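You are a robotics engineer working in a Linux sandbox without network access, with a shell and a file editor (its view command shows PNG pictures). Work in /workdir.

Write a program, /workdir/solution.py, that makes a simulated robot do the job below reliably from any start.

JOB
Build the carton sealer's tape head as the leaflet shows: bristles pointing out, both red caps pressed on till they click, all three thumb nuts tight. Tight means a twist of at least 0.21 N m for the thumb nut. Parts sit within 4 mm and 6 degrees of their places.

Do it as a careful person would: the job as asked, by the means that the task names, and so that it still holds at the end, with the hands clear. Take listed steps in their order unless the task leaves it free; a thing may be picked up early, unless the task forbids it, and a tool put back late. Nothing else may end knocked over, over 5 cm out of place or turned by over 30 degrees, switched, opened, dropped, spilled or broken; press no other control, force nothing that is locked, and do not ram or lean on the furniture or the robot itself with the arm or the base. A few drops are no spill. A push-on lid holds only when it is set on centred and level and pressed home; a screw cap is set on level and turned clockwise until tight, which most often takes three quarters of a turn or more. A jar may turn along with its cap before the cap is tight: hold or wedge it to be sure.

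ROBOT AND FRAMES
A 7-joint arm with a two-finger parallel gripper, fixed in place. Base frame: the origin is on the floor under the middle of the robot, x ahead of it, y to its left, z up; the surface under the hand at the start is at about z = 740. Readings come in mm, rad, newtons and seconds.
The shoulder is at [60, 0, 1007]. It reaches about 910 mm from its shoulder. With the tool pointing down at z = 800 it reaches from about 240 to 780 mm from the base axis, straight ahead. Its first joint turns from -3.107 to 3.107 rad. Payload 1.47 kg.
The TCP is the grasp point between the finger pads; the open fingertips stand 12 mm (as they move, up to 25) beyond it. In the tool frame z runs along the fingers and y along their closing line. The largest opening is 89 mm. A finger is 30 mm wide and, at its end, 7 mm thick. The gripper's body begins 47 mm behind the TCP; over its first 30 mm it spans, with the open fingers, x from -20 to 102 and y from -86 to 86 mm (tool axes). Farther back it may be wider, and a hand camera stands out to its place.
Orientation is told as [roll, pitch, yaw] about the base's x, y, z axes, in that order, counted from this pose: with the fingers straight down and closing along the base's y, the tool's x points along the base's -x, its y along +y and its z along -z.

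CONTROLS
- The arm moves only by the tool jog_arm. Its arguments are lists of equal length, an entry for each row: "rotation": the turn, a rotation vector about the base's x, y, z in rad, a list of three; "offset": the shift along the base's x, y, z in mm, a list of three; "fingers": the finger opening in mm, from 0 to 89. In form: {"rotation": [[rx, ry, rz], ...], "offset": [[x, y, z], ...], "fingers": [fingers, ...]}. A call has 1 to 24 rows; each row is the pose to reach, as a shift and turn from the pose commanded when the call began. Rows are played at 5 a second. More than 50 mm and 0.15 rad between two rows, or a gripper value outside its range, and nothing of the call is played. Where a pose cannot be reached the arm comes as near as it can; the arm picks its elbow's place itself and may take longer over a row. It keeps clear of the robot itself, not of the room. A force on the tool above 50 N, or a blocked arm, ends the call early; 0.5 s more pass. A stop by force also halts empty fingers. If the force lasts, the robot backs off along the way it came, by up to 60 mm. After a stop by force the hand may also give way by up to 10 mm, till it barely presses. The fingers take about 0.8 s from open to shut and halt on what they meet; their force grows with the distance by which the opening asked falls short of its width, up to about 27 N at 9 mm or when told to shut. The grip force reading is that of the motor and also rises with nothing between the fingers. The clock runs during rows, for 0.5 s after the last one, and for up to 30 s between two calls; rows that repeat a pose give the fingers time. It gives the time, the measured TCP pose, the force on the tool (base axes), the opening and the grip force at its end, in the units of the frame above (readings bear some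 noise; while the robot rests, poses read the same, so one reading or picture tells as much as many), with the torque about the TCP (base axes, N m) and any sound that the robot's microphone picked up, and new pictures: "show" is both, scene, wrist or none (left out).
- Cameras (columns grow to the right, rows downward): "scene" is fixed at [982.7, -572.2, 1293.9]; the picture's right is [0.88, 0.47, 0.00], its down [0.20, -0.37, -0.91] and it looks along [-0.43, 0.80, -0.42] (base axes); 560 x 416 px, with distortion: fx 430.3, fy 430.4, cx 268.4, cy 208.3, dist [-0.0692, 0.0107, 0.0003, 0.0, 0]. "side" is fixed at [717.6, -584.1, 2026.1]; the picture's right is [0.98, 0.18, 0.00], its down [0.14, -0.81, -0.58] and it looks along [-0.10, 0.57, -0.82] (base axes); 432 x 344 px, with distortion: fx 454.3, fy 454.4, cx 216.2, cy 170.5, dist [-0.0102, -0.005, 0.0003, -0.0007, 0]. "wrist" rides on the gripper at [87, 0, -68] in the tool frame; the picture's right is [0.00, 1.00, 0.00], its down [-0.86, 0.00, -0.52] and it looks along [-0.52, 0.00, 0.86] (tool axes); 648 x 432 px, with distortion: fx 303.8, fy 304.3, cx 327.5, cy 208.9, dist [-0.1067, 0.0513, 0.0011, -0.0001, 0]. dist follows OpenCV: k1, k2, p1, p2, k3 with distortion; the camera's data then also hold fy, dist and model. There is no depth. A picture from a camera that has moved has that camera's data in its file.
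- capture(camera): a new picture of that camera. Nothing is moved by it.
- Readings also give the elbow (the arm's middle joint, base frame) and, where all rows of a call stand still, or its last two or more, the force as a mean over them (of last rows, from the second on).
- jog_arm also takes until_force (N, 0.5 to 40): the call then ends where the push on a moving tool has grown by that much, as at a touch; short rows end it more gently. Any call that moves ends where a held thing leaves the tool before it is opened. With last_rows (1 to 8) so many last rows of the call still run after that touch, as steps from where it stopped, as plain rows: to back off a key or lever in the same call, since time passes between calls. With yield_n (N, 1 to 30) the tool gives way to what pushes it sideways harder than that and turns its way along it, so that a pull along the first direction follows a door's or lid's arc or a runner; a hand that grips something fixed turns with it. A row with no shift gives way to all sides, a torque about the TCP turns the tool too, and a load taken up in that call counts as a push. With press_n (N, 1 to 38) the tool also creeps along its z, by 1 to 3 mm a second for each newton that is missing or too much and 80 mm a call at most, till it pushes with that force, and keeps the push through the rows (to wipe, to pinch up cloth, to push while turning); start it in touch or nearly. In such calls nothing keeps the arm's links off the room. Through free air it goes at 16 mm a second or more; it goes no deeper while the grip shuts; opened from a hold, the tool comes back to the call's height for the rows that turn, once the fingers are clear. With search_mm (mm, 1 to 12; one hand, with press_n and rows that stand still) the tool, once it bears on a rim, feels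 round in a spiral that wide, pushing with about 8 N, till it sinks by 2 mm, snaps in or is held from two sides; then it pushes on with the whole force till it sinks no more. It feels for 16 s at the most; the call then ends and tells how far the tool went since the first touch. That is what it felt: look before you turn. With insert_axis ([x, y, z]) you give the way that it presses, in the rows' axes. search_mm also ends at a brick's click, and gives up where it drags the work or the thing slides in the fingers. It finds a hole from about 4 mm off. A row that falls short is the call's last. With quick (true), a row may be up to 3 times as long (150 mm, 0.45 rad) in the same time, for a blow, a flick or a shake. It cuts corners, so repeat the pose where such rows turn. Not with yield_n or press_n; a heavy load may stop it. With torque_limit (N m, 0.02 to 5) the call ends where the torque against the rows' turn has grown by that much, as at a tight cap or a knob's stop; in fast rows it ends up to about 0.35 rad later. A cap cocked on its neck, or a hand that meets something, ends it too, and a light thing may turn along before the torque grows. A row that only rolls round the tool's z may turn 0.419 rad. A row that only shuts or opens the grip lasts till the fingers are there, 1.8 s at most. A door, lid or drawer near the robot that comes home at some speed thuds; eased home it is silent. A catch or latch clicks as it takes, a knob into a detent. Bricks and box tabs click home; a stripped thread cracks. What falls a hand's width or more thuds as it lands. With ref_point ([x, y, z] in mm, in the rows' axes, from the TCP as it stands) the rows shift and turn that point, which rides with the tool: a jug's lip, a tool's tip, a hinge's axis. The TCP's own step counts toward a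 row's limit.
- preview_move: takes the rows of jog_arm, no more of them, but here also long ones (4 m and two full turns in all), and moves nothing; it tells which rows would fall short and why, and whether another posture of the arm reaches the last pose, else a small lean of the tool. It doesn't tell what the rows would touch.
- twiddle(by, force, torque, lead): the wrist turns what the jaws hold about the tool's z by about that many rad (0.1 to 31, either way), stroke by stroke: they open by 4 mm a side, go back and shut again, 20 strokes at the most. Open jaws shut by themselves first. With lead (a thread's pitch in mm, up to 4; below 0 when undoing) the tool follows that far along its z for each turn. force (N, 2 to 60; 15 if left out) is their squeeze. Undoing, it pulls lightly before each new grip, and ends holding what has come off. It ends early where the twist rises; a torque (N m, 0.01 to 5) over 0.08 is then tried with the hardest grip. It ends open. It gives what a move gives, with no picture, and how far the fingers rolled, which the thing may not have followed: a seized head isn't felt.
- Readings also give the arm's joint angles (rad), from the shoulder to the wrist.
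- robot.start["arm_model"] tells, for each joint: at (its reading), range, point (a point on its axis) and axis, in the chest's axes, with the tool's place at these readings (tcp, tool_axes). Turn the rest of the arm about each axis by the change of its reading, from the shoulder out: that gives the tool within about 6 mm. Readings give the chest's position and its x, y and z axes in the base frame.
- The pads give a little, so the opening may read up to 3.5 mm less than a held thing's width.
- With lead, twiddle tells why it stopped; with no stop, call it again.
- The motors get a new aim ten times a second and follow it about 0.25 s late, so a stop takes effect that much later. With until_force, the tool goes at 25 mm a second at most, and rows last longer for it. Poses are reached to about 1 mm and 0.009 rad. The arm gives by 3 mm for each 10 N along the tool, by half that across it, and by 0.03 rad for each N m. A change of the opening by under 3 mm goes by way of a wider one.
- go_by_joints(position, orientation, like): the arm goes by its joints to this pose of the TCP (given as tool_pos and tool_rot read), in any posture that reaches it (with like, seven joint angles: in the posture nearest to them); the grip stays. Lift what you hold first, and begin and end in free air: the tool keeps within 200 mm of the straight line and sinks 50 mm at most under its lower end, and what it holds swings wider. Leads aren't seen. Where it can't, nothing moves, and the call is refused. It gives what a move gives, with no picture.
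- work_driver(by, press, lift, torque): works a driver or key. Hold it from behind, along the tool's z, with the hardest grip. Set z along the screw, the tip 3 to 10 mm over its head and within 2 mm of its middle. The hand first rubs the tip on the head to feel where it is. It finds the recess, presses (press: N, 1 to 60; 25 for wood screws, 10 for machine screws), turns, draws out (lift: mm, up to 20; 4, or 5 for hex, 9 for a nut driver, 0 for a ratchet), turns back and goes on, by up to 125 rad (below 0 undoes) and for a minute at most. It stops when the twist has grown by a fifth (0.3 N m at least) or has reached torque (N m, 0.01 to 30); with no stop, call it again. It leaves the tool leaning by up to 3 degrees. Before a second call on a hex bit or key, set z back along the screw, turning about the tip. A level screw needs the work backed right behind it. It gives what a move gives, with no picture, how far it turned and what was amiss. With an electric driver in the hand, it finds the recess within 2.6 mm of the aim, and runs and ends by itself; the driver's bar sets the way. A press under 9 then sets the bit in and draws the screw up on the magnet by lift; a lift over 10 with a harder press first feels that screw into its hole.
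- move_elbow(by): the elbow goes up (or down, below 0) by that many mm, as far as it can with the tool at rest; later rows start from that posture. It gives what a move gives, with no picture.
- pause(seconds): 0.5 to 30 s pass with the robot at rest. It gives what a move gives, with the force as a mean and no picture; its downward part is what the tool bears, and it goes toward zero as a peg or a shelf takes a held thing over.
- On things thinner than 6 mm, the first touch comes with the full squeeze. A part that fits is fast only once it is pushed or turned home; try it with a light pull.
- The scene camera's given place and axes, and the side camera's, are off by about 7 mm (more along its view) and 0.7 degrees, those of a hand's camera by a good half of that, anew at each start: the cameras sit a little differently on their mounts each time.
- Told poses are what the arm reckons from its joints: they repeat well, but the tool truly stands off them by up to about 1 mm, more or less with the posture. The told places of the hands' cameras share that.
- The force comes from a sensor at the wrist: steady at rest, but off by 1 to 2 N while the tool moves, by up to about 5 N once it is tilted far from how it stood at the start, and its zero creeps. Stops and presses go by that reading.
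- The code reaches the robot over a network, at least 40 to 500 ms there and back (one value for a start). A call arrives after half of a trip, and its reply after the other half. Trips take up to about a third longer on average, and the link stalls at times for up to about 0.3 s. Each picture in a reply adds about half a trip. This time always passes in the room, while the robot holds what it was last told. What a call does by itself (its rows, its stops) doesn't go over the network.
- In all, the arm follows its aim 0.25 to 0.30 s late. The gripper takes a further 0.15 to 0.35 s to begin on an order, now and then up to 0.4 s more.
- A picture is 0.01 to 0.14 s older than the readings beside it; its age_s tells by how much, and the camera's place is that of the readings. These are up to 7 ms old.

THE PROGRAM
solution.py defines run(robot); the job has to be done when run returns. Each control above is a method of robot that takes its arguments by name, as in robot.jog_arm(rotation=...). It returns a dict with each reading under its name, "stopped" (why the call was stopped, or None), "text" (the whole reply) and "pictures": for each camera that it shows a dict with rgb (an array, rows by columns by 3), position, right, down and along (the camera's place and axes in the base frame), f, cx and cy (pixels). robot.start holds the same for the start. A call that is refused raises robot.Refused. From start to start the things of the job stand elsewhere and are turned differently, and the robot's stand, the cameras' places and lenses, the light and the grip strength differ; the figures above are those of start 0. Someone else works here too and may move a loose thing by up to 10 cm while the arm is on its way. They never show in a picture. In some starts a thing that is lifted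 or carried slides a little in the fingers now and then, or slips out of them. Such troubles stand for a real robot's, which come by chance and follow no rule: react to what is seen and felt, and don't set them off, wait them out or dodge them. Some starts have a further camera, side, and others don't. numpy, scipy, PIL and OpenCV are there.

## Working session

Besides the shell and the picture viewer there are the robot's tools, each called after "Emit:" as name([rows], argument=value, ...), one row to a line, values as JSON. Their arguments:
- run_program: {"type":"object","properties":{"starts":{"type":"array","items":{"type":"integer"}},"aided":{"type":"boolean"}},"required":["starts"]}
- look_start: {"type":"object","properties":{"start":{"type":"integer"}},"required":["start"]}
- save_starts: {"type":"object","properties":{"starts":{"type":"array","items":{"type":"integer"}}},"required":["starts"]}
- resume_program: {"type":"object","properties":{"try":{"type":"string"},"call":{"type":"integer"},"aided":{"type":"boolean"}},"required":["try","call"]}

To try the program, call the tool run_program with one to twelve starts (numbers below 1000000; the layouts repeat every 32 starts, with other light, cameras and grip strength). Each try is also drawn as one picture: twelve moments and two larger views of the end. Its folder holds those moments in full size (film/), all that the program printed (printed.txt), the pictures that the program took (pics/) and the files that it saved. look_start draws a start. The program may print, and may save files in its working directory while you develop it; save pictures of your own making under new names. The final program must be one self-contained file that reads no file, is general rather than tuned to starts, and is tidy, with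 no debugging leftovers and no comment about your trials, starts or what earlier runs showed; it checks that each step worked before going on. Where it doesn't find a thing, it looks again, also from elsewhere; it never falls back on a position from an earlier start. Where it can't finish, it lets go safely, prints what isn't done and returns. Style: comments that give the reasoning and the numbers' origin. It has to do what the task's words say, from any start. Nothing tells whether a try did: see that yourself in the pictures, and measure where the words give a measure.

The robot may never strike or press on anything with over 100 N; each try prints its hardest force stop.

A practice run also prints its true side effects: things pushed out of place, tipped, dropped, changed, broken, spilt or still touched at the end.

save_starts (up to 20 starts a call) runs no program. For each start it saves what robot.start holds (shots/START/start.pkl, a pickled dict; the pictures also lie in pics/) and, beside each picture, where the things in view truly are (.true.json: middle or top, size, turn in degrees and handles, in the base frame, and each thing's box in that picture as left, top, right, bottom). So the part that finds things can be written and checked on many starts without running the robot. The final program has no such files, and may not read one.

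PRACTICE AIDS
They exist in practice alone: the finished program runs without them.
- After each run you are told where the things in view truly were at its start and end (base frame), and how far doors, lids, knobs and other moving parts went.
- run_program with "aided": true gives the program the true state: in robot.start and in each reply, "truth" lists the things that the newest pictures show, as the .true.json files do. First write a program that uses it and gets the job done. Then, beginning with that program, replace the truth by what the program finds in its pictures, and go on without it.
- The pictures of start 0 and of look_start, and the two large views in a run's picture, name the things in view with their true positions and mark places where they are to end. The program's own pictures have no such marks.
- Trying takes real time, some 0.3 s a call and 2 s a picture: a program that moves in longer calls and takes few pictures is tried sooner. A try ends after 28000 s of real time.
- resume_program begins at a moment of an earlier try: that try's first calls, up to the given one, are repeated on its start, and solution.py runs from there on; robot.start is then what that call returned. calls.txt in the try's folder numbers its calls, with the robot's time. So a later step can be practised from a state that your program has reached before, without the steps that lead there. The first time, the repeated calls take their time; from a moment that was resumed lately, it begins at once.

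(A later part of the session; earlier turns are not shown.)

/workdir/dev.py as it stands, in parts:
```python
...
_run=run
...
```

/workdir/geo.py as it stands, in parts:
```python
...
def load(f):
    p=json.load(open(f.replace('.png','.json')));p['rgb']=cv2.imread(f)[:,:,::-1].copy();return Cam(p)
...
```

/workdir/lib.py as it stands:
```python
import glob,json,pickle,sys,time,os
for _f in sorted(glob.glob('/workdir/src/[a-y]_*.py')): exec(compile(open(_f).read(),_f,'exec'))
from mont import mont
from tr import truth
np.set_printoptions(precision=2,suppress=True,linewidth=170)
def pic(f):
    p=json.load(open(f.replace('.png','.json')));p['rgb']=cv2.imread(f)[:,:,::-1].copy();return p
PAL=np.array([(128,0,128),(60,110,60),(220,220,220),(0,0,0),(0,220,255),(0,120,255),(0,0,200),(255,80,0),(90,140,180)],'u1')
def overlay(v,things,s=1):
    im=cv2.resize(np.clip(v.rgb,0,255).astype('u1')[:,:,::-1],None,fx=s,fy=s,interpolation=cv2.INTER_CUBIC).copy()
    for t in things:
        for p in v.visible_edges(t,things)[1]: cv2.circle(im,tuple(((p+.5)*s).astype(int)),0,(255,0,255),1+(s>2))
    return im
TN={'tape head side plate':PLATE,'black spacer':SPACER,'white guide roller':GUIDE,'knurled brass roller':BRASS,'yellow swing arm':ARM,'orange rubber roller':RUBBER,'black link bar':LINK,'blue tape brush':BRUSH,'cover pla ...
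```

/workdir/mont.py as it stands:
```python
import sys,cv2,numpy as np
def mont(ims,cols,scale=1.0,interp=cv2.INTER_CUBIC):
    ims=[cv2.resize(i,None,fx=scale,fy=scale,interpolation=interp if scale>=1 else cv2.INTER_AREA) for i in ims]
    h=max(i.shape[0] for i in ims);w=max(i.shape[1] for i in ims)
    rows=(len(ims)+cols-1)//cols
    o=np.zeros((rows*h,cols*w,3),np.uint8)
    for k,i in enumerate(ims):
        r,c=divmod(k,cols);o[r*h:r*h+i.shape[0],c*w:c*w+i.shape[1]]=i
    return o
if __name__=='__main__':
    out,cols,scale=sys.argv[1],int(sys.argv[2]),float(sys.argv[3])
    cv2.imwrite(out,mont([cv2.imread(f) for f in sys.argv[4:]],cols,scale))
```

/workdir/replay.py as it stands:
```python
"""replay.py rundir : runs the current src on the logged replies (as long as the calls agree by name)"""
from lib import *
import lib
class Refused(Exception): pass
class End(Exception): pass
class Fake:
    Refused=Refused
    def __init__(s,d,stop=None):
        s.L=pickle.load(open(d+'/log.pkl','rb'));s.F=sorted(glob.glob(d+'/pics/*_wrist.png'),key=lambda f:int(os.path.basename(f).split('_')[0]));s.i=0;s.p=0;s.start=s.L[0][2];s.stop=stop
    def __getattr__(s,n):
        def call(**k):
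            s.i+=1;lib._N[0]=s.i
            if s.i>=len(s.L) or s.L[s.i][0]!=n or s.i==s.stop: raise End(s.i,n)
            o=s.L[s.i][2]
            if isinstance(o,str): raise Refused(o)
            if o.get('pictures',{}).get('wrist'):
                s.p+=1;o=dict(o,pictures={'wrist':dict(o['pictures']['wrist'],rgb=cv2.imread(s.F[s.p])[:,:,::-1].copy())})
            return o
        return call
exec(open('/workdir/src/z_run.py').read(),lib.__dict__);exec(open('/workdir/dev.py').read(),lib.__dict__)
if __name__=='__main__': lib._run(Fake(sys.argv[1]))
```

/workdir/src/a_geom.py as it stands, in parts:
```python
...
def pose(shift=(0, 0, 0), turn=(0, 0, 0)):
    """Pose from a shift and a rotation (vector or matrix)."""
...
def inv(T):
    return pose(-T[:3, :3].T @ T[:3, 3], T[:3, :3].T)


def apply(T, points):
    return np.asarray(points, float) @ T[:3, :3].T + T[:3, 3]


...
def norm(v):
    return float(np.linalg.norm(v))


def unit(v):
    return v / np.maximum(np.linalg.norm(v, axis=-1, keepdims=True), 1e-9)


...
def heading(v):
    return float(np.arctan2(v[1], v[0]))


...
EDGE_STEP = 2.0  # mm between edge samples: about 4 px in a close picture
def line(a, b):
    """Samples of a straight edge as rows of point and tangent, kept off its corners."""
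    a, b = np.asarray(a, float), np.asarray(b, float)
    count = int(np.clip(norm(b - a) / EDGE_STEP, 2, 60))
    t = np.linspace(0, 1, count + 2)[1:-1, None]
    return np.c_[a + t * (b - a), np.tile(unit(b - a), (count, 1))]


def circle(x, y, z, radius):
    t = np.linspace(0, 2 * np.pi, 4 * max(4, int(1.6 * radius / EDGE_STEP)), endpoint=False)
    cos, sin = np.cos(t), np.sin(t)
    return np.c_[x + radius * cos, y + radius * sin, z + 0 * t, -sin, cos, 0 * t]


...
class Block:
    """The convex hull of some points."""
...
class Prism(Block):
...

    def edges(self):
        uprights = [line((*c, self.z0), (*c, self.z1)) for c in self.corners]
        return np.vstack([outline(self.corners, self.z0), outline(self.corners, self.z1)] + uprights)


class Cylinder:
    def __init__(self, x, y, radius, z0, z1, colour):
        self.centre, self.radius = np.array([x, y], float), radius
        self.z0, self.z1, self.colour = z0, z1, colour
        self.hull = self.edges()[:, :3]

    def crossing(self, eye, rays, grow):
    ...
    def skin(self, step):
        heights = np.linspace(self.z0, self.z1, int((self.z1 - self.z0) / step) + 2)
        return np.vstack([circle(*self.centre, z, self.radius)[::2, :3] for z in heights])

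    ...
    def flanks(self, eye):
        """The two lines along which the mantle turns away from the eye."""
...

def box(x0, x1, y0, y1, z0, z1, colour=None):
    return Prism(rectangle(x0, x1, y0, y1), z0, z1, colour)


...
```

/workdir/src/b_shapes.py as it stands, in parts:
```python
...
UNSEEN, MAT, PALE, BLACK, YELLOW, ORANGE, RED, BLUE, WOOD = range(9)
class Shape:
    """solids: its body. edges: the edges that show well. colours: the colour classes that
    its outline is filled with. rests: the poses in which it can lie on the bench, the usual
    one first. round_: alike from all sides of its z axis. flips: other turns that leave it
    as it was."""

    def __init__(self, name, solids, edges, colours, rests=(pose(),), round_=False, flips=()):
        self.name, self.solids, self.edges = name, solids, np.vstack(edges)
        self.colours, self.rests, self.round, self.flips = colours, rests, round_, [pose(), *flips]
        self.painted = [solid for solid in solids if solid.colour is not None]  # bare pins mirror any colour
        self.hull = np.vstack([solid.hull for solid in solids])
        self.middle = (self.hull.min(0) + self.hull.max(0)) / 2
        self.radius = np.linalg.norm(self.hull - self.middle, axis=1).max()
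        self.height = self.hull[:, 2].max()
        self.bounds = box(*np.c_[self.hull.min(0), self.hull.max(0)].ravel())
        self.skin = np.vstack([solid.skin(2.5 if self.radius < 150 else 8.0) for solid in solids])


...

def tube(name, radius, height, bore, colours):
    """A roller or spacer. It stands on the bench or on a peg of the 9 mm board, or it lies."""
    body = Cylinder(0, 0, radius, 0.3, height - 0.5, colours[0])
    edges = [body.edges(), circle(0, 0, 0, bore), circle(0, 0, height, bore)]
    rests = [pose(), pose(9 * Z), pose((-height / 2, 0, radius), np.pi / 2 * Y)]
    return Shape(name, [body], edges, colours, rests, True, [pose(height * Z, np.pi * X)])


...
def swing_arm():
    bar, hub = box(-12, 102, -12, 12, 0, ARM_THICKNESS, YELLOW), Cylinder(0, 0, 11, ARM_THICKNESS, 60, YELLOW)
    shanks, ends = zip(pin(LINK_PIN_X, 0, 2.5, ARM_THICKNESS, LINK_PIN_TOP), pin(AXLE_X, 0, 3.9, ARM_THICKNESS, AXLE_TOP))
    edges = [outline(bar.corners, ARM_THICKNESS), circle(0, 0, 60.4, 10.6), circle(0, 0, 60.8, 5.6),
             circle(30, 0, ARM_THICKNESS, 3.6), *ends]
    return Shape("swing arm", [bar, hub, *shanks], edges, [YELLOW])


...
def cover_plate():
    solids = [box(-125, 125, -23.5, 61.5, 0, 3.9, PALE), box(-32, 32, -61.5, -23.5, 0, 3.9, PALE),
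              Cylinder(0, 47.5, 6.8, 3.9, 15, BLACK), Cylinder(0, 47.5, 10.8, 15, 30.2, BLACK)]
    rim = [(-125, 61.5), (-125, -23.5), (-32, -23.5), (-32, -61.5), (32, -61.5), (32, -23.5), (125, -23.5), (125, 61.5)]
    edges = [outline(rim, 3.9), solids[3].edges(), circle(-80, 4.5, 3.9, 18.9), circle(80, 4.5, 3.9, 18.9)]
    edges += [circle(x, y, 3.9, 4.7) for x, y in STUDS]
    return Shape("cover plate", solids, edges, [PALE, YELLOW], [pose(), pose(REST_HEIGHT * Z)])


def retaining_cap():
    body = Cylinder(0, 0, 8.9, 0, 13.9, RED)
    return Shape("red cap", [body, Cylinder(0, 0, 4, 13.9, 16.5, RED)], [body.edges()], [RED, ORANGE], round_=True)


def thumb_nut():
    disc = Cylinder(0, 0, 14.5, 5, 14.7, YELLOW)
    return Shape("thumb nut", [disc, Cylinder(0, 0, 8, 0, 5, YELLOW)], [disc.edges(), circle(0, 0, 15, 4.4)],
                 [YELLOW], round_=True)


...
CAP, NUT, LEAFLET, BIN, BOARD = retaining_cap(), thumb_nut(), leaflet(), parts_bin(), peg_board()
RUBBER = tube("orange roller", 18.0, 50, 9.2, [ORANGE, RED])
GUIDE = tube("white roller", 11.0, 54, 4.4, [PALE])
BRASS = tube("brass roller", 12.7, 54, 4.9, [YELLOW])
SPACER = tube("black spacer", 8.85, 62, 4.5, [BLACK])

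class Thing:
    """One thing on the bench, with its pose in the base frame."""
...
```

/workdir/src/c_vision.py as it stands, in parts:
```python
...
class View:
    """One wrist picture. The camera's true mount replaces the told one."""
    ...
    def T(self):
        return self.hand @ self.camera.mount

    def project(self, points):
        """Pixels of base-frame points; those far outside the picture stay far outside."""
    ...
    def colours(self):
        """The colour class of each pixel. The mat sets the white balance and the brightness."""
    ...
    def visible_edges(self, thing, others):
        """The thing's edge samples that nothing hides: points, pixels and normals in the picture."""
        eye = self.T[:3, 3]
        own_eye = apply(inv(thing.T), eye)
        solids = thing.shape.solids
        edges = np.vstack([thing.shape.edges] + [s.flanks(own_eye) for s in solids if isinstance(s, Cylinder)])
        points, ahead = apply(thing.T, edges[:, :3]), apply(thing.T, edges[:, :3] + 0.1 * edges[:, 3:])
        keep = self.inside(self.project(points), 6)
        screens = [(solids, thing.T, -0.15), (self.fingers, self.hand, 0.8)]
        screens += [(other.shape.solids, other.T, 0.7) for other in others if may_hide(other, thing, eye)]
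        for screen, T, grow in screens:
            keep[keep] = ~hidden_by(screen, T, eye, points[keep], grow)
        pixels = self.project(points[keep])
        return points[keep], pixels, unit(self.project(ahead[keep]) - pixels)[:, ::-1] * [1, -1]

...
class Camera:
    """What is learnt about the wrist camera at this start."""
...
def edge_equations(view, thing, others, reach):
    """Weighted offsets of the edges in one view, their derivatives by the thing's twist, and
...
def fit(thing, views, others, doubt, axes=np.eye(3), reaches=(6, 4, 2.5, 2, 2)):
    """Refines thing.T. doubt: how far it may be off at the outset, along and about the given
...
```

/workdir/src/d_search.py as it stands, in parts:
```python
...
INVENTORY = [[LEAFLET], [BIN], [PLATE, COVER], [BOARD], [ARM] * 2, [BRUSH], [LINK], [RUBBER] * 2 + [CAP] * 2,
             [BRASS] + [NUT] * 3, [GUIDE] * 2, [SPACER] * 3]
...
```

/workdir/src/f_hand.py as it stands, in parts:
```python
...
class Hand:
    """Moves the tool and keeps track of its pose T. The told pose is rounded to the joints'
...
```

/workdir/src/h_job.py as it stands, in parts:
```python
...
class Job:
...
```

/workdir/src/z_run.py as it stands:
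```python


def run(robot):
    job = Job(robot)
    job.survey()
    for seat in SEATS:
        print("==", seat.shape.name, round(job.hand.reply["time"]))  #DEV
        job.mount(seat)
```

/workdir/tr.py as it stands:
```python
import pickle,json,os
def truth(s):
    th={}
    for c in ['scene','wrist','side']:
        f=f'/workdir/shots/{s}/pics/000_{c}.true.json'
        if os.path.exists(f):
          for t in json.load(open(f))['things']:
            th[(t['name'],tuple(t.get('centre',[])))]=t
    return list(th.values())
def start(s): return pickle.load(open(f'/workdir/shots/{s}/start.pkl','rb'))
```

View /workdir/v/a.png

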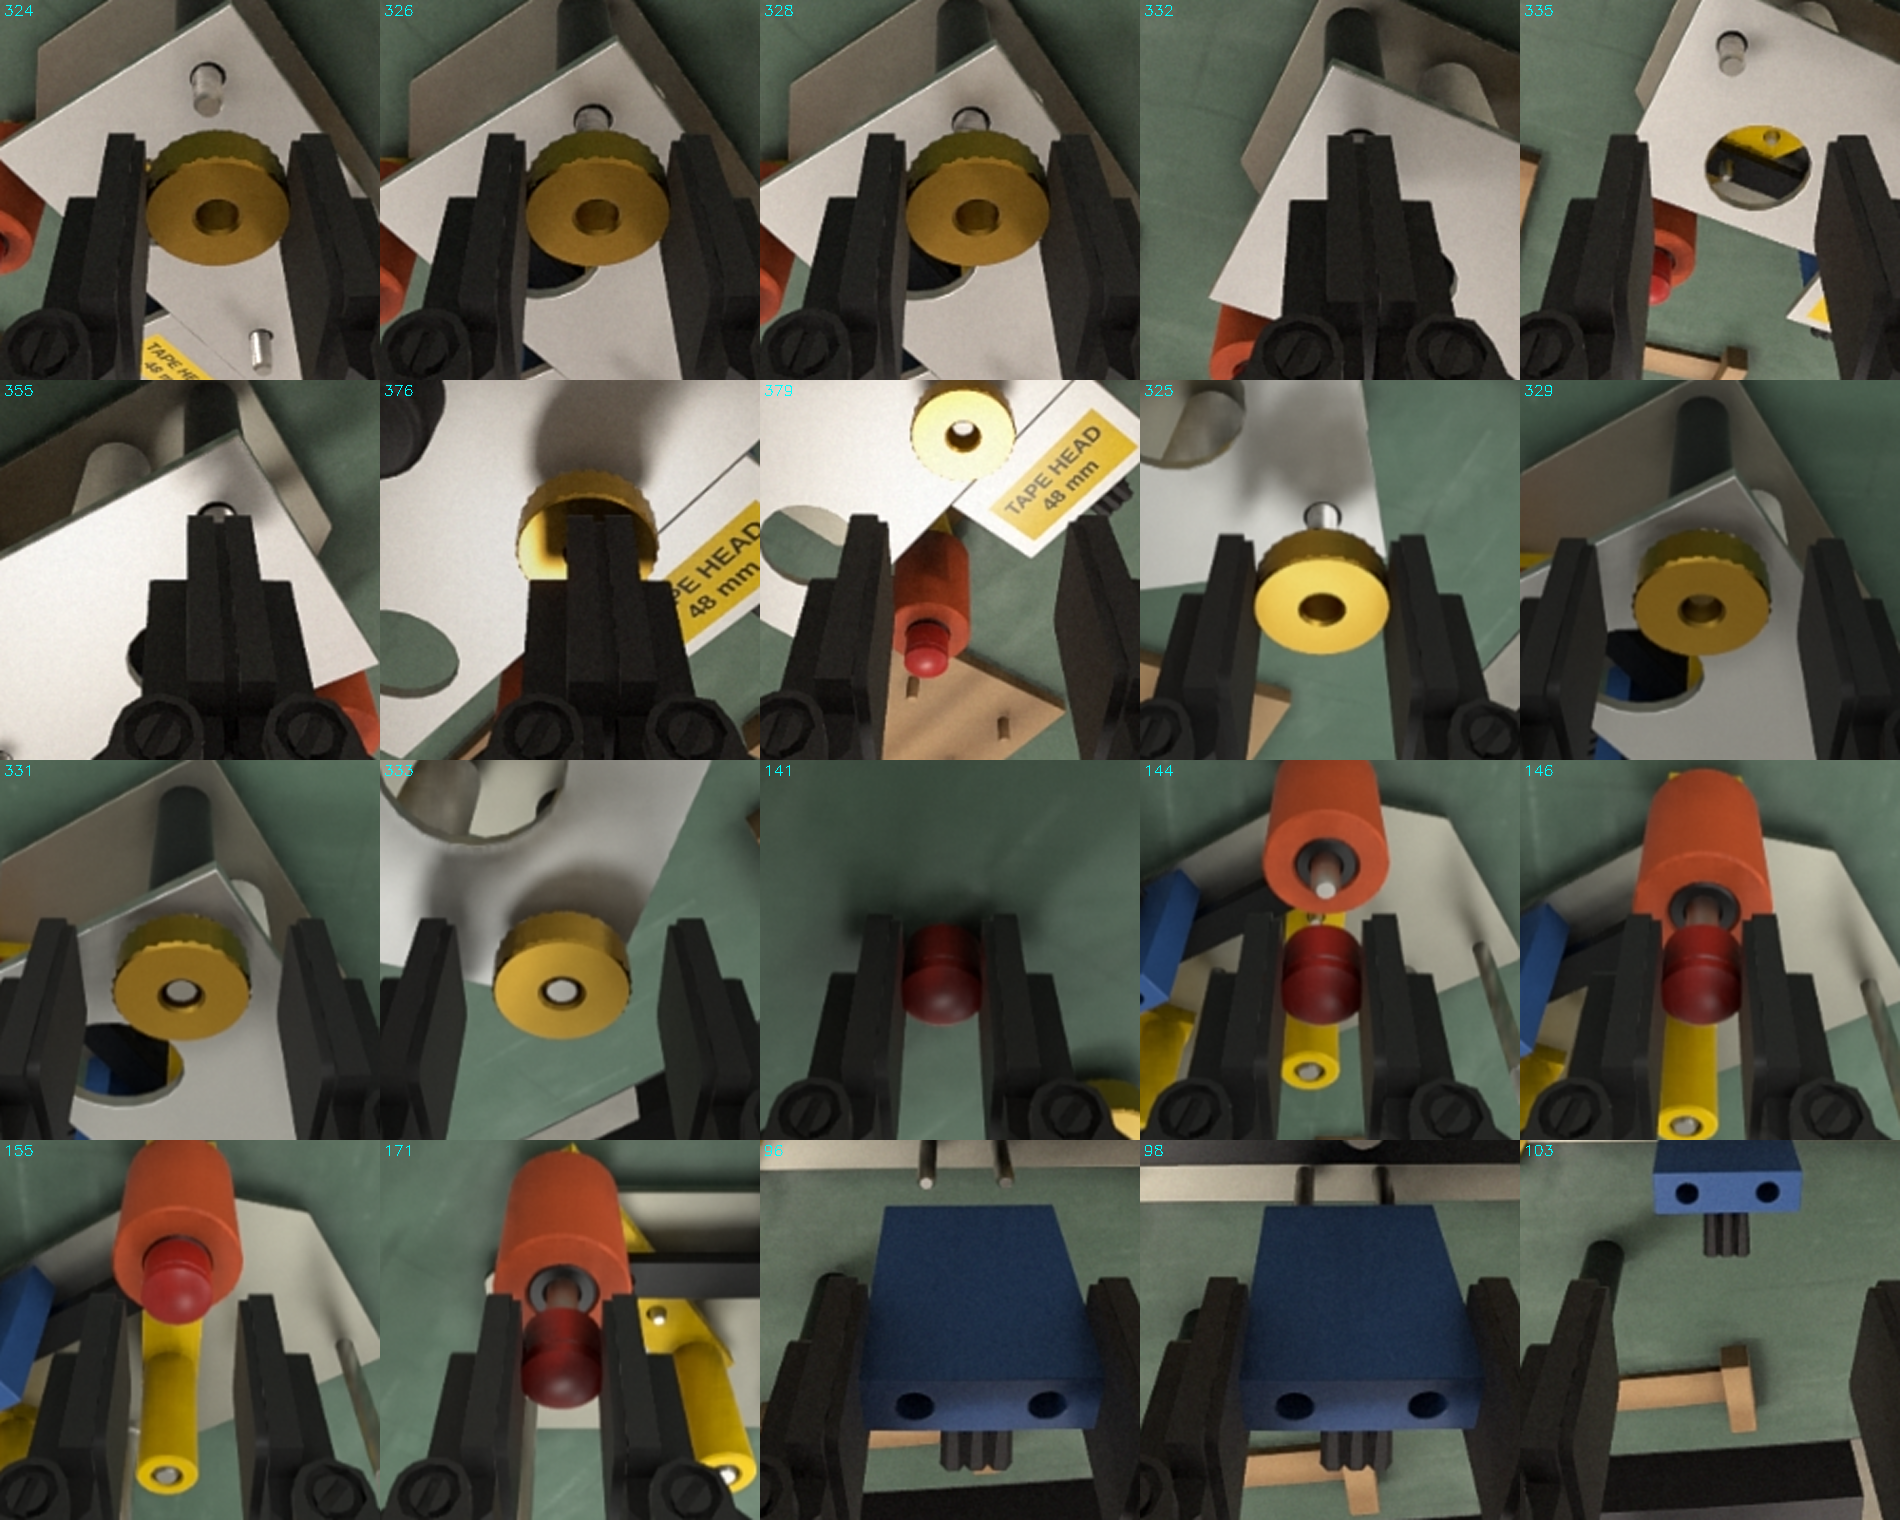

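```bash
cd /workdir && export OMP_NUM_THREADS=1 OPENBLAS_NUM_THREADS=1 && cat > t_harvest.py <<'E'
from replay import *
import io,contextlib
d=sys.argv[1];D=[];last=[]
_look=Hand.look
def look(s):
    v=_look(s);last.append((f.F[f.p],s.opening));return v
Hand.look=look
_take=Job.take
def take(s,seat):
    r=_take(s,seat);D.append(dict(shape=seat.shape.name,mount=s.hand.camera.mount,T=r[0].T,held=s.load[1],close=last[-2],grip=last[-1],hover=[]));return r
Job.take=take
_sl=Job.sight_load
def sl(s,v):
    D[-1]['hover'].append(last[-1]);return _sl(s,v)
Job.sight_load=sl
f=Fake(d)
try:
    with contextlib.redirect_stdout(io.StringIO()): lib._run(f)
except Exception as e: print(repr(e))
pickle.dump(D,open(d+'/harvest.pkl','wb'));print(len(D))
E
python3 t_harvest.py runs/008_start3 & python3 t_harvest.py runs/008_start4; wait
cat > t_zoom.py <<'E'
from lib import *
SH={s.name:s for g in INVENTORY for s in g}
O=[]
for d in ('runs/008_start3','runs/008_start4'):
  seen=set()
  for h in pickle.load(open(d+'/harvest.pkl','rb')):
    k=SH[h['shape']]
    if not k.round or k in seen: continue
    seen.add(k);cam=Camera();cam.mount=h['mount'];f,o=h['hover'][0];v=View(pic(f),o,cam);t=Thing(k,v.hand@h['held'])
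    s=6 if k in(CAP,NUT) else 3;c=(v.project(t.middle)*s).astype(int);im=overlay(v,[t],s)
    O.append(im[c[1]-300:c[1]+300,c[0]-160:c[0]+160])
cv2.imwrite('v/a.png',mont(O,6))
E
python3 t_zoom.py
```

```text
Trouble('the arm stopped on its way (stopped in row 9: the held thing left the tool; the commanded pose is now the measured one)')
17
18
```

View /workdir/v/a.png

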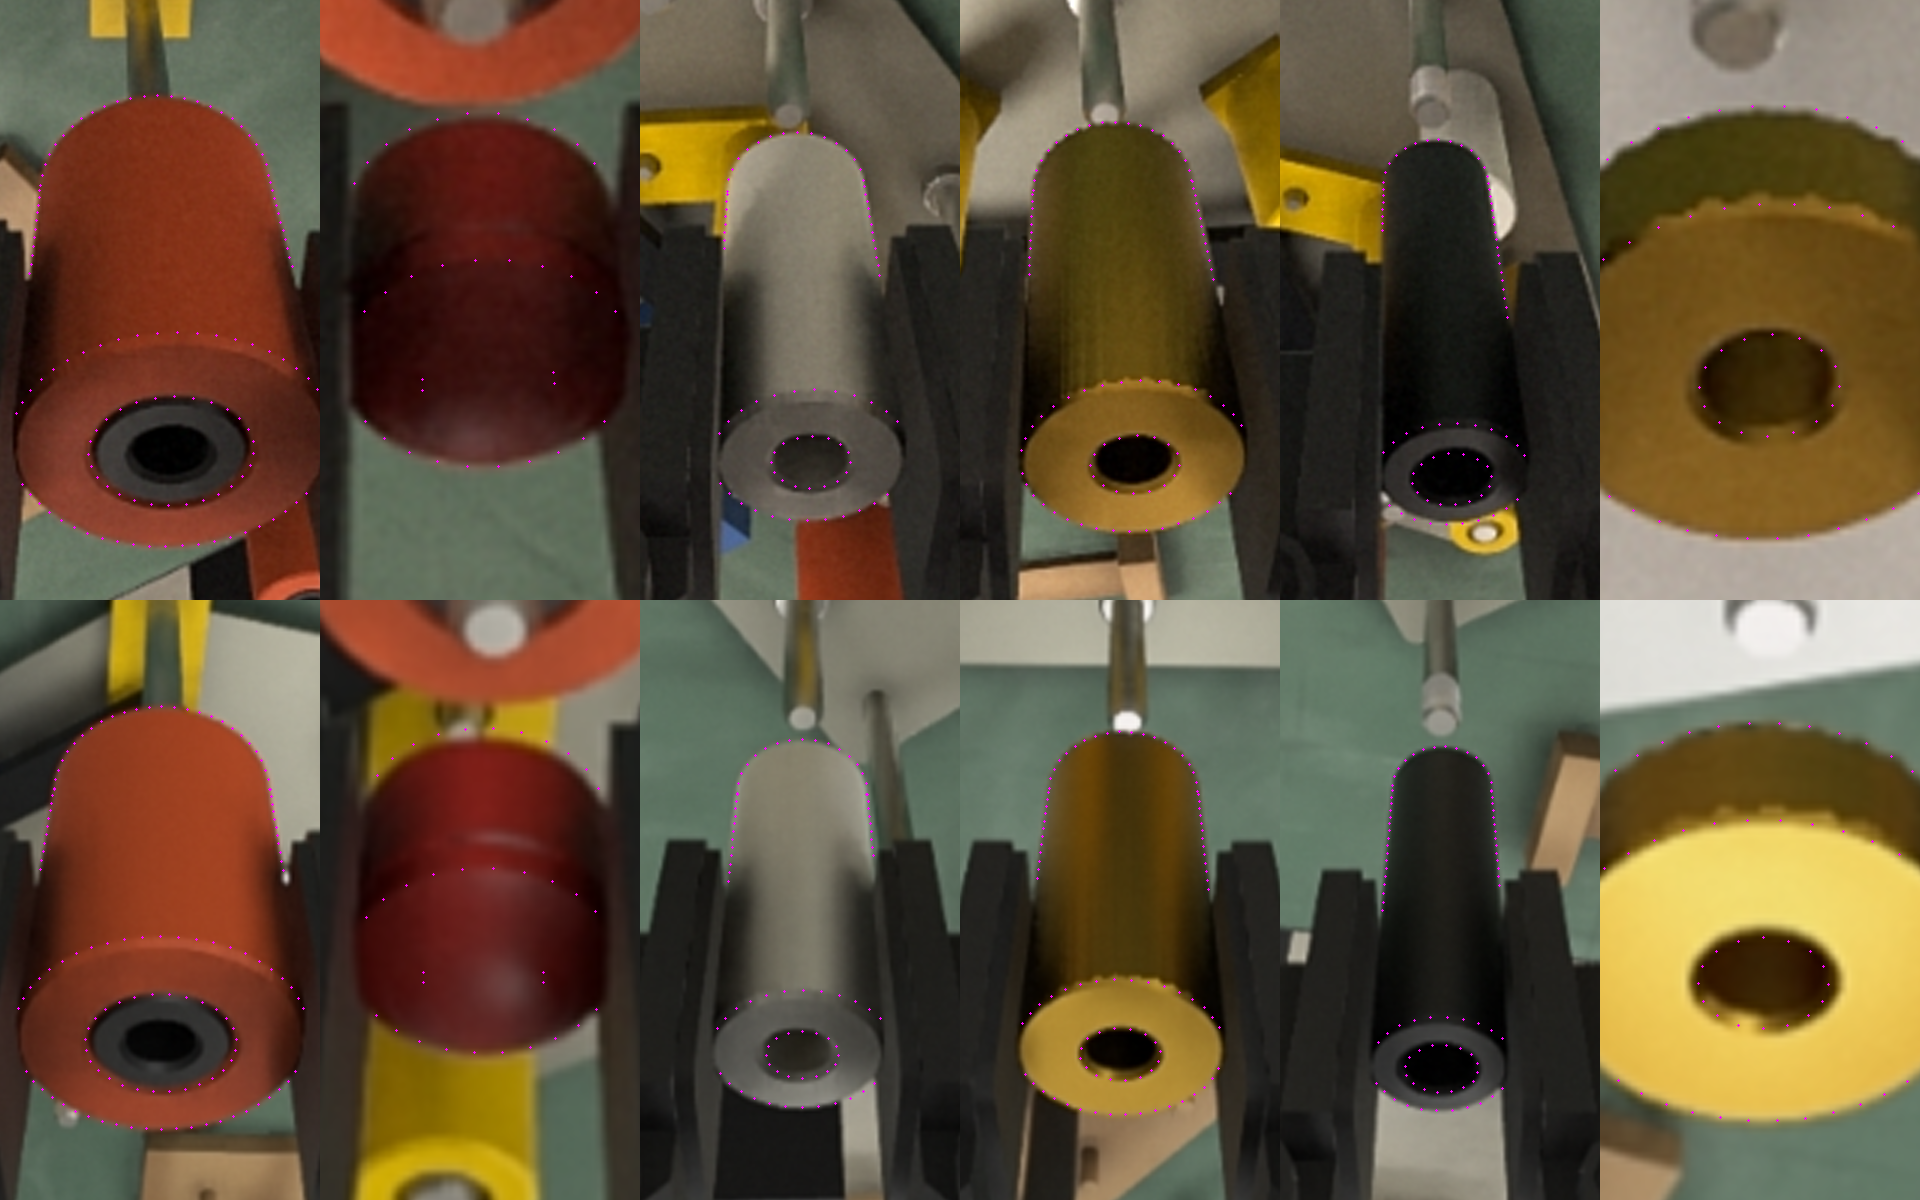

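```bash
cd /workdir && export OMP_NUM_THREADS=1 OPENBLAS_NUM_THREADS=1 && python3 - <<'E'
s=open('src/a_geom.py').read()
a=s.index('    def edges(self):\n        return np.vstack([circle(*self.centre, z');b=s.index('def box(')
s=s[:a]+'''    def contour(self, eye):
        """Its outline as the eye sees it. The rims count only where they are part of that, as
        elsewhere their chamfers show two edges. Of a bare pin only the flanks count."""
        off, rims = eye[:2] - self.centre, self.rims
        mantle_shows = (rims[:, :2] - self.centre) @ off > self.radius ** 2
        end_shows = np.where(rims[:, 2] == self.z1, eye[2] > self.z1, eye[2] < self.z0)
        edges = [rims[(mantle_shows != end_shows) & (self.colour is not None)]]
        if norm(off) > 1.5 * self.radius:
            for angle in heading(off) + np.arccos(self.radius / norm(off)) * np.array([-1, 1]):
                foot = self.centre + self.radius * np.array([np.cos(angle), np.sin(angle)])
                edges.append(line((*foot, self.z0), (*foot, self.z1)))
        return np.vstack(edges)


'''+s[b:]
s=s.replace("        self.hull = self.edges()[:, :3]\n","        self.rims = np.vstack([circle(x, y, z, radius) for z in (z0, z1)])\n        self.hull = self.rims[:, :3]\n")
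s=s.replace("4 * max(4, int(1.6 * radius / EDGE_STEP))","4 * max(4, int(2.4 * radius / EDGE_STEP))").replace("self.radius)[::2, :3] for z","self.radius)[::2, :3] for z")
open('src/a_geom.py','w').write(s)
s=open('src/c_vision.py').read()
s=s.replace("s.flanks(own_eye)","s.contour(own_eye)")
open('src/c_vision.py','w').write(s)
s=open('src/b_shapes.py').read()
s=s.replace('''def tube(name, radius, height, bore, colours):''','''def tube(name, radius, height, chamfer, bore, colours):''')
s=s.replace("radius, 0.3, height - 0.5, colours[0])","radius, chamfer, height - chamfer, colours[0])").replace("edges = [body.edges(), circle(0, 0, 0, bore)","edges = [circle(0, 0, 0, bore)")
s=s.replace("circle(0, 0, 60.4, 10.6), ","").replace("solids[3].edges(), ","")
s=s.replace('''    body = Cylinder(0, 0, 8.9, 0, 13.9, RED)
    return Shape("red cap", [body, Cylinder(0, 0, 4, 13.9, 16.5, RED)], [body.edges()], [RED, ORANGE], round_=True)''','''    dome = Block(np.vstack([circle(0, 0, z, radius)[::2, :3] for z, radius in ((13.9, 7.5), (16.4, 3))]), RED)
    return Shape("red cap", [Cylinder(0, 0, 8.9, 0.5, 13.9, RED), dome], [], [RED, ORANGE], round_=True)''')
s=s.replace("[disc.edges(), circle(0, 0, 15, 4.4)],\n                 [YELLOW]","[circle(0, 0, z, 4.8) for z in (0, 15)],\n                 [YELLOW]")
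s=s.replace("np.vstack(edges)\n        self.colours","np.vstack([np.zeros((0, 6)), *edges])\n        self.colours")
s=s.replace("50, 9.2,","50, 0.6, 9.0,").replace("54, 4.4,","54, 0.5, 4.8,").replace("54, 4.9,","54, 0.5, 4.9,").replace("62, 4.5,","62, 0.5, 4.8,")
s=s.replace("edges: the edges that show well.","edges: those that show well, besides its cylinders' contours.")
open('src/b_shapes.py','w').write(s)
E
cat > t_dims.py <<'E'
from lib import *
SH={s.name:s for g in INVENTORY for s in g}
H=[h for d in sys.argv[1:] for h in pickle.load(open(d+'/harvest.pkl','rb'))]
for k in (RUBBER,CAP,GUIDE,BRASS,SPACER,NUT):
    A=np.diag([1,1,1,1.]);b=np.zeros(4);c=k.solids[0];Zs=[]
    for h in H:
        if SH[h['shape']] is not k: continue
        cam=Camera();cam.mount=h['mount'];V=[View(pic(f),o,cam) for f,o in [h['close'],h['grip']]+h['hover'][:1]]
        hand=V[1].hand;t=Thing(k,pose(h['T'][:3,3]*[1,1,0]+[0,0,740+9*(h['T'][2,3]>744)]))
        if len(V)>2: V[2].hand=hand
        rows=[];R=hand[:3,:3]
        fit(t,V[1:2],[],(3,3,.01,1e-4,1e-4,.1))
        for i,v in enumerate(V):
            u=Thing(k,t.T);fit(u,[v],[],(3,3,.01,1e-4,1e-4,.1));dl=u.T[:3,3]-t.T[:3,3]
            if i==2 and norm(dl)>1: continue
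            J,off,_=edge_equations(v,u,[],2);P=apply(inv(u.T),v.visible_edges(u,[])[0]);r=np.hypot(P[:,0],P[:,1]);rad=(J[:,:3]*(unit(P*[1,1,0])@u.T[:3,:3].T)).sum(1);on=abs(r-c.radius)<.01
            off=off+J[:,:3]@dl
            rows.append(np.c_[rad*on,J[:,2]*on*(abs(P[:,2]-c.z0)<.01),J[:,2]*on*(abs(P[:,2]-c.z1)<.01),rad*(r<c.radius-1)*(P[:,2]>10),J[:,:3]@R,J[:,:3]@R[:,1]*(i==0),off]*3)
        M=np.vstack(rows);Jp,Jq,o=M[:,:4],M[:,4:8],M[:,8];W=np.linalg.inv(Jq.T@Jq+np.diag([.01,.01,1/.3**2,.01]))
        A+=Jp.T@Jp-Jp.T@Jq@W@Jq.T@Jp;b+=Jp.T@o-Jp.T@Jq@W@Jq.T@o;Zs.append((Jp,Jq,o))
    x=np.linalg.solve(A,b)
    print(k.name,'r,z0,z1',np.array([c.radius,c.z0,c.z1])+x[:3],'dbore',x[3].round(2),'sd',np.sqrt(np.diag(np.linalg.inv(A))),'free dz',np.array([np.linalg.lstsq(Jq,o-Jp@x,rcond=None)[0][2] for Jp,Jq,o in Zs]))
E
python3 t_dims.py runs/008_start{3,4}
```

```text
orange roller r,z0,z1 [17.83  1.05 49.43] dbore 0.05 sd [0.01 0.04 0.03 0.01] free dz [-0.47 -0.45 -0.44 -0.63]
red cap r,z0,z1 [ 8.96  0.66 13.66] dbore 0.0 sd [0.02 0.17 0.16 1.  ] free dz [-0.11  0.32 -0.18 -0.02]
white roller r,z0,z1 [11.02  1.11 53.26] dbore 0.02 sd [0.01 0.06 0.03 0.02] free dz [-0.38 -0.11 -0.65 -0.63]
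brass roller r,z0,z1 [12.66  1.11 53.48] dbore 0.02 sd [0.02 0.07 0.03 0.02] free dz [-0.54 -0.79]
black spacer r,z0,z1 [ 8.78  0.91 61.39] dbore 0.1 sd [0.01 0.05 0.02 0.01] free dz [-0.12 -0.13 -0.25 -0.57 -0.69 -0.55]
thumb nut r,z0,z1 [14.36  4.96 14.75] dbore 0.1 sd [0.02 0.04 0.03 0.01] free dz [-0.41 -0.87 -0.11  0.5  -0.57]
```

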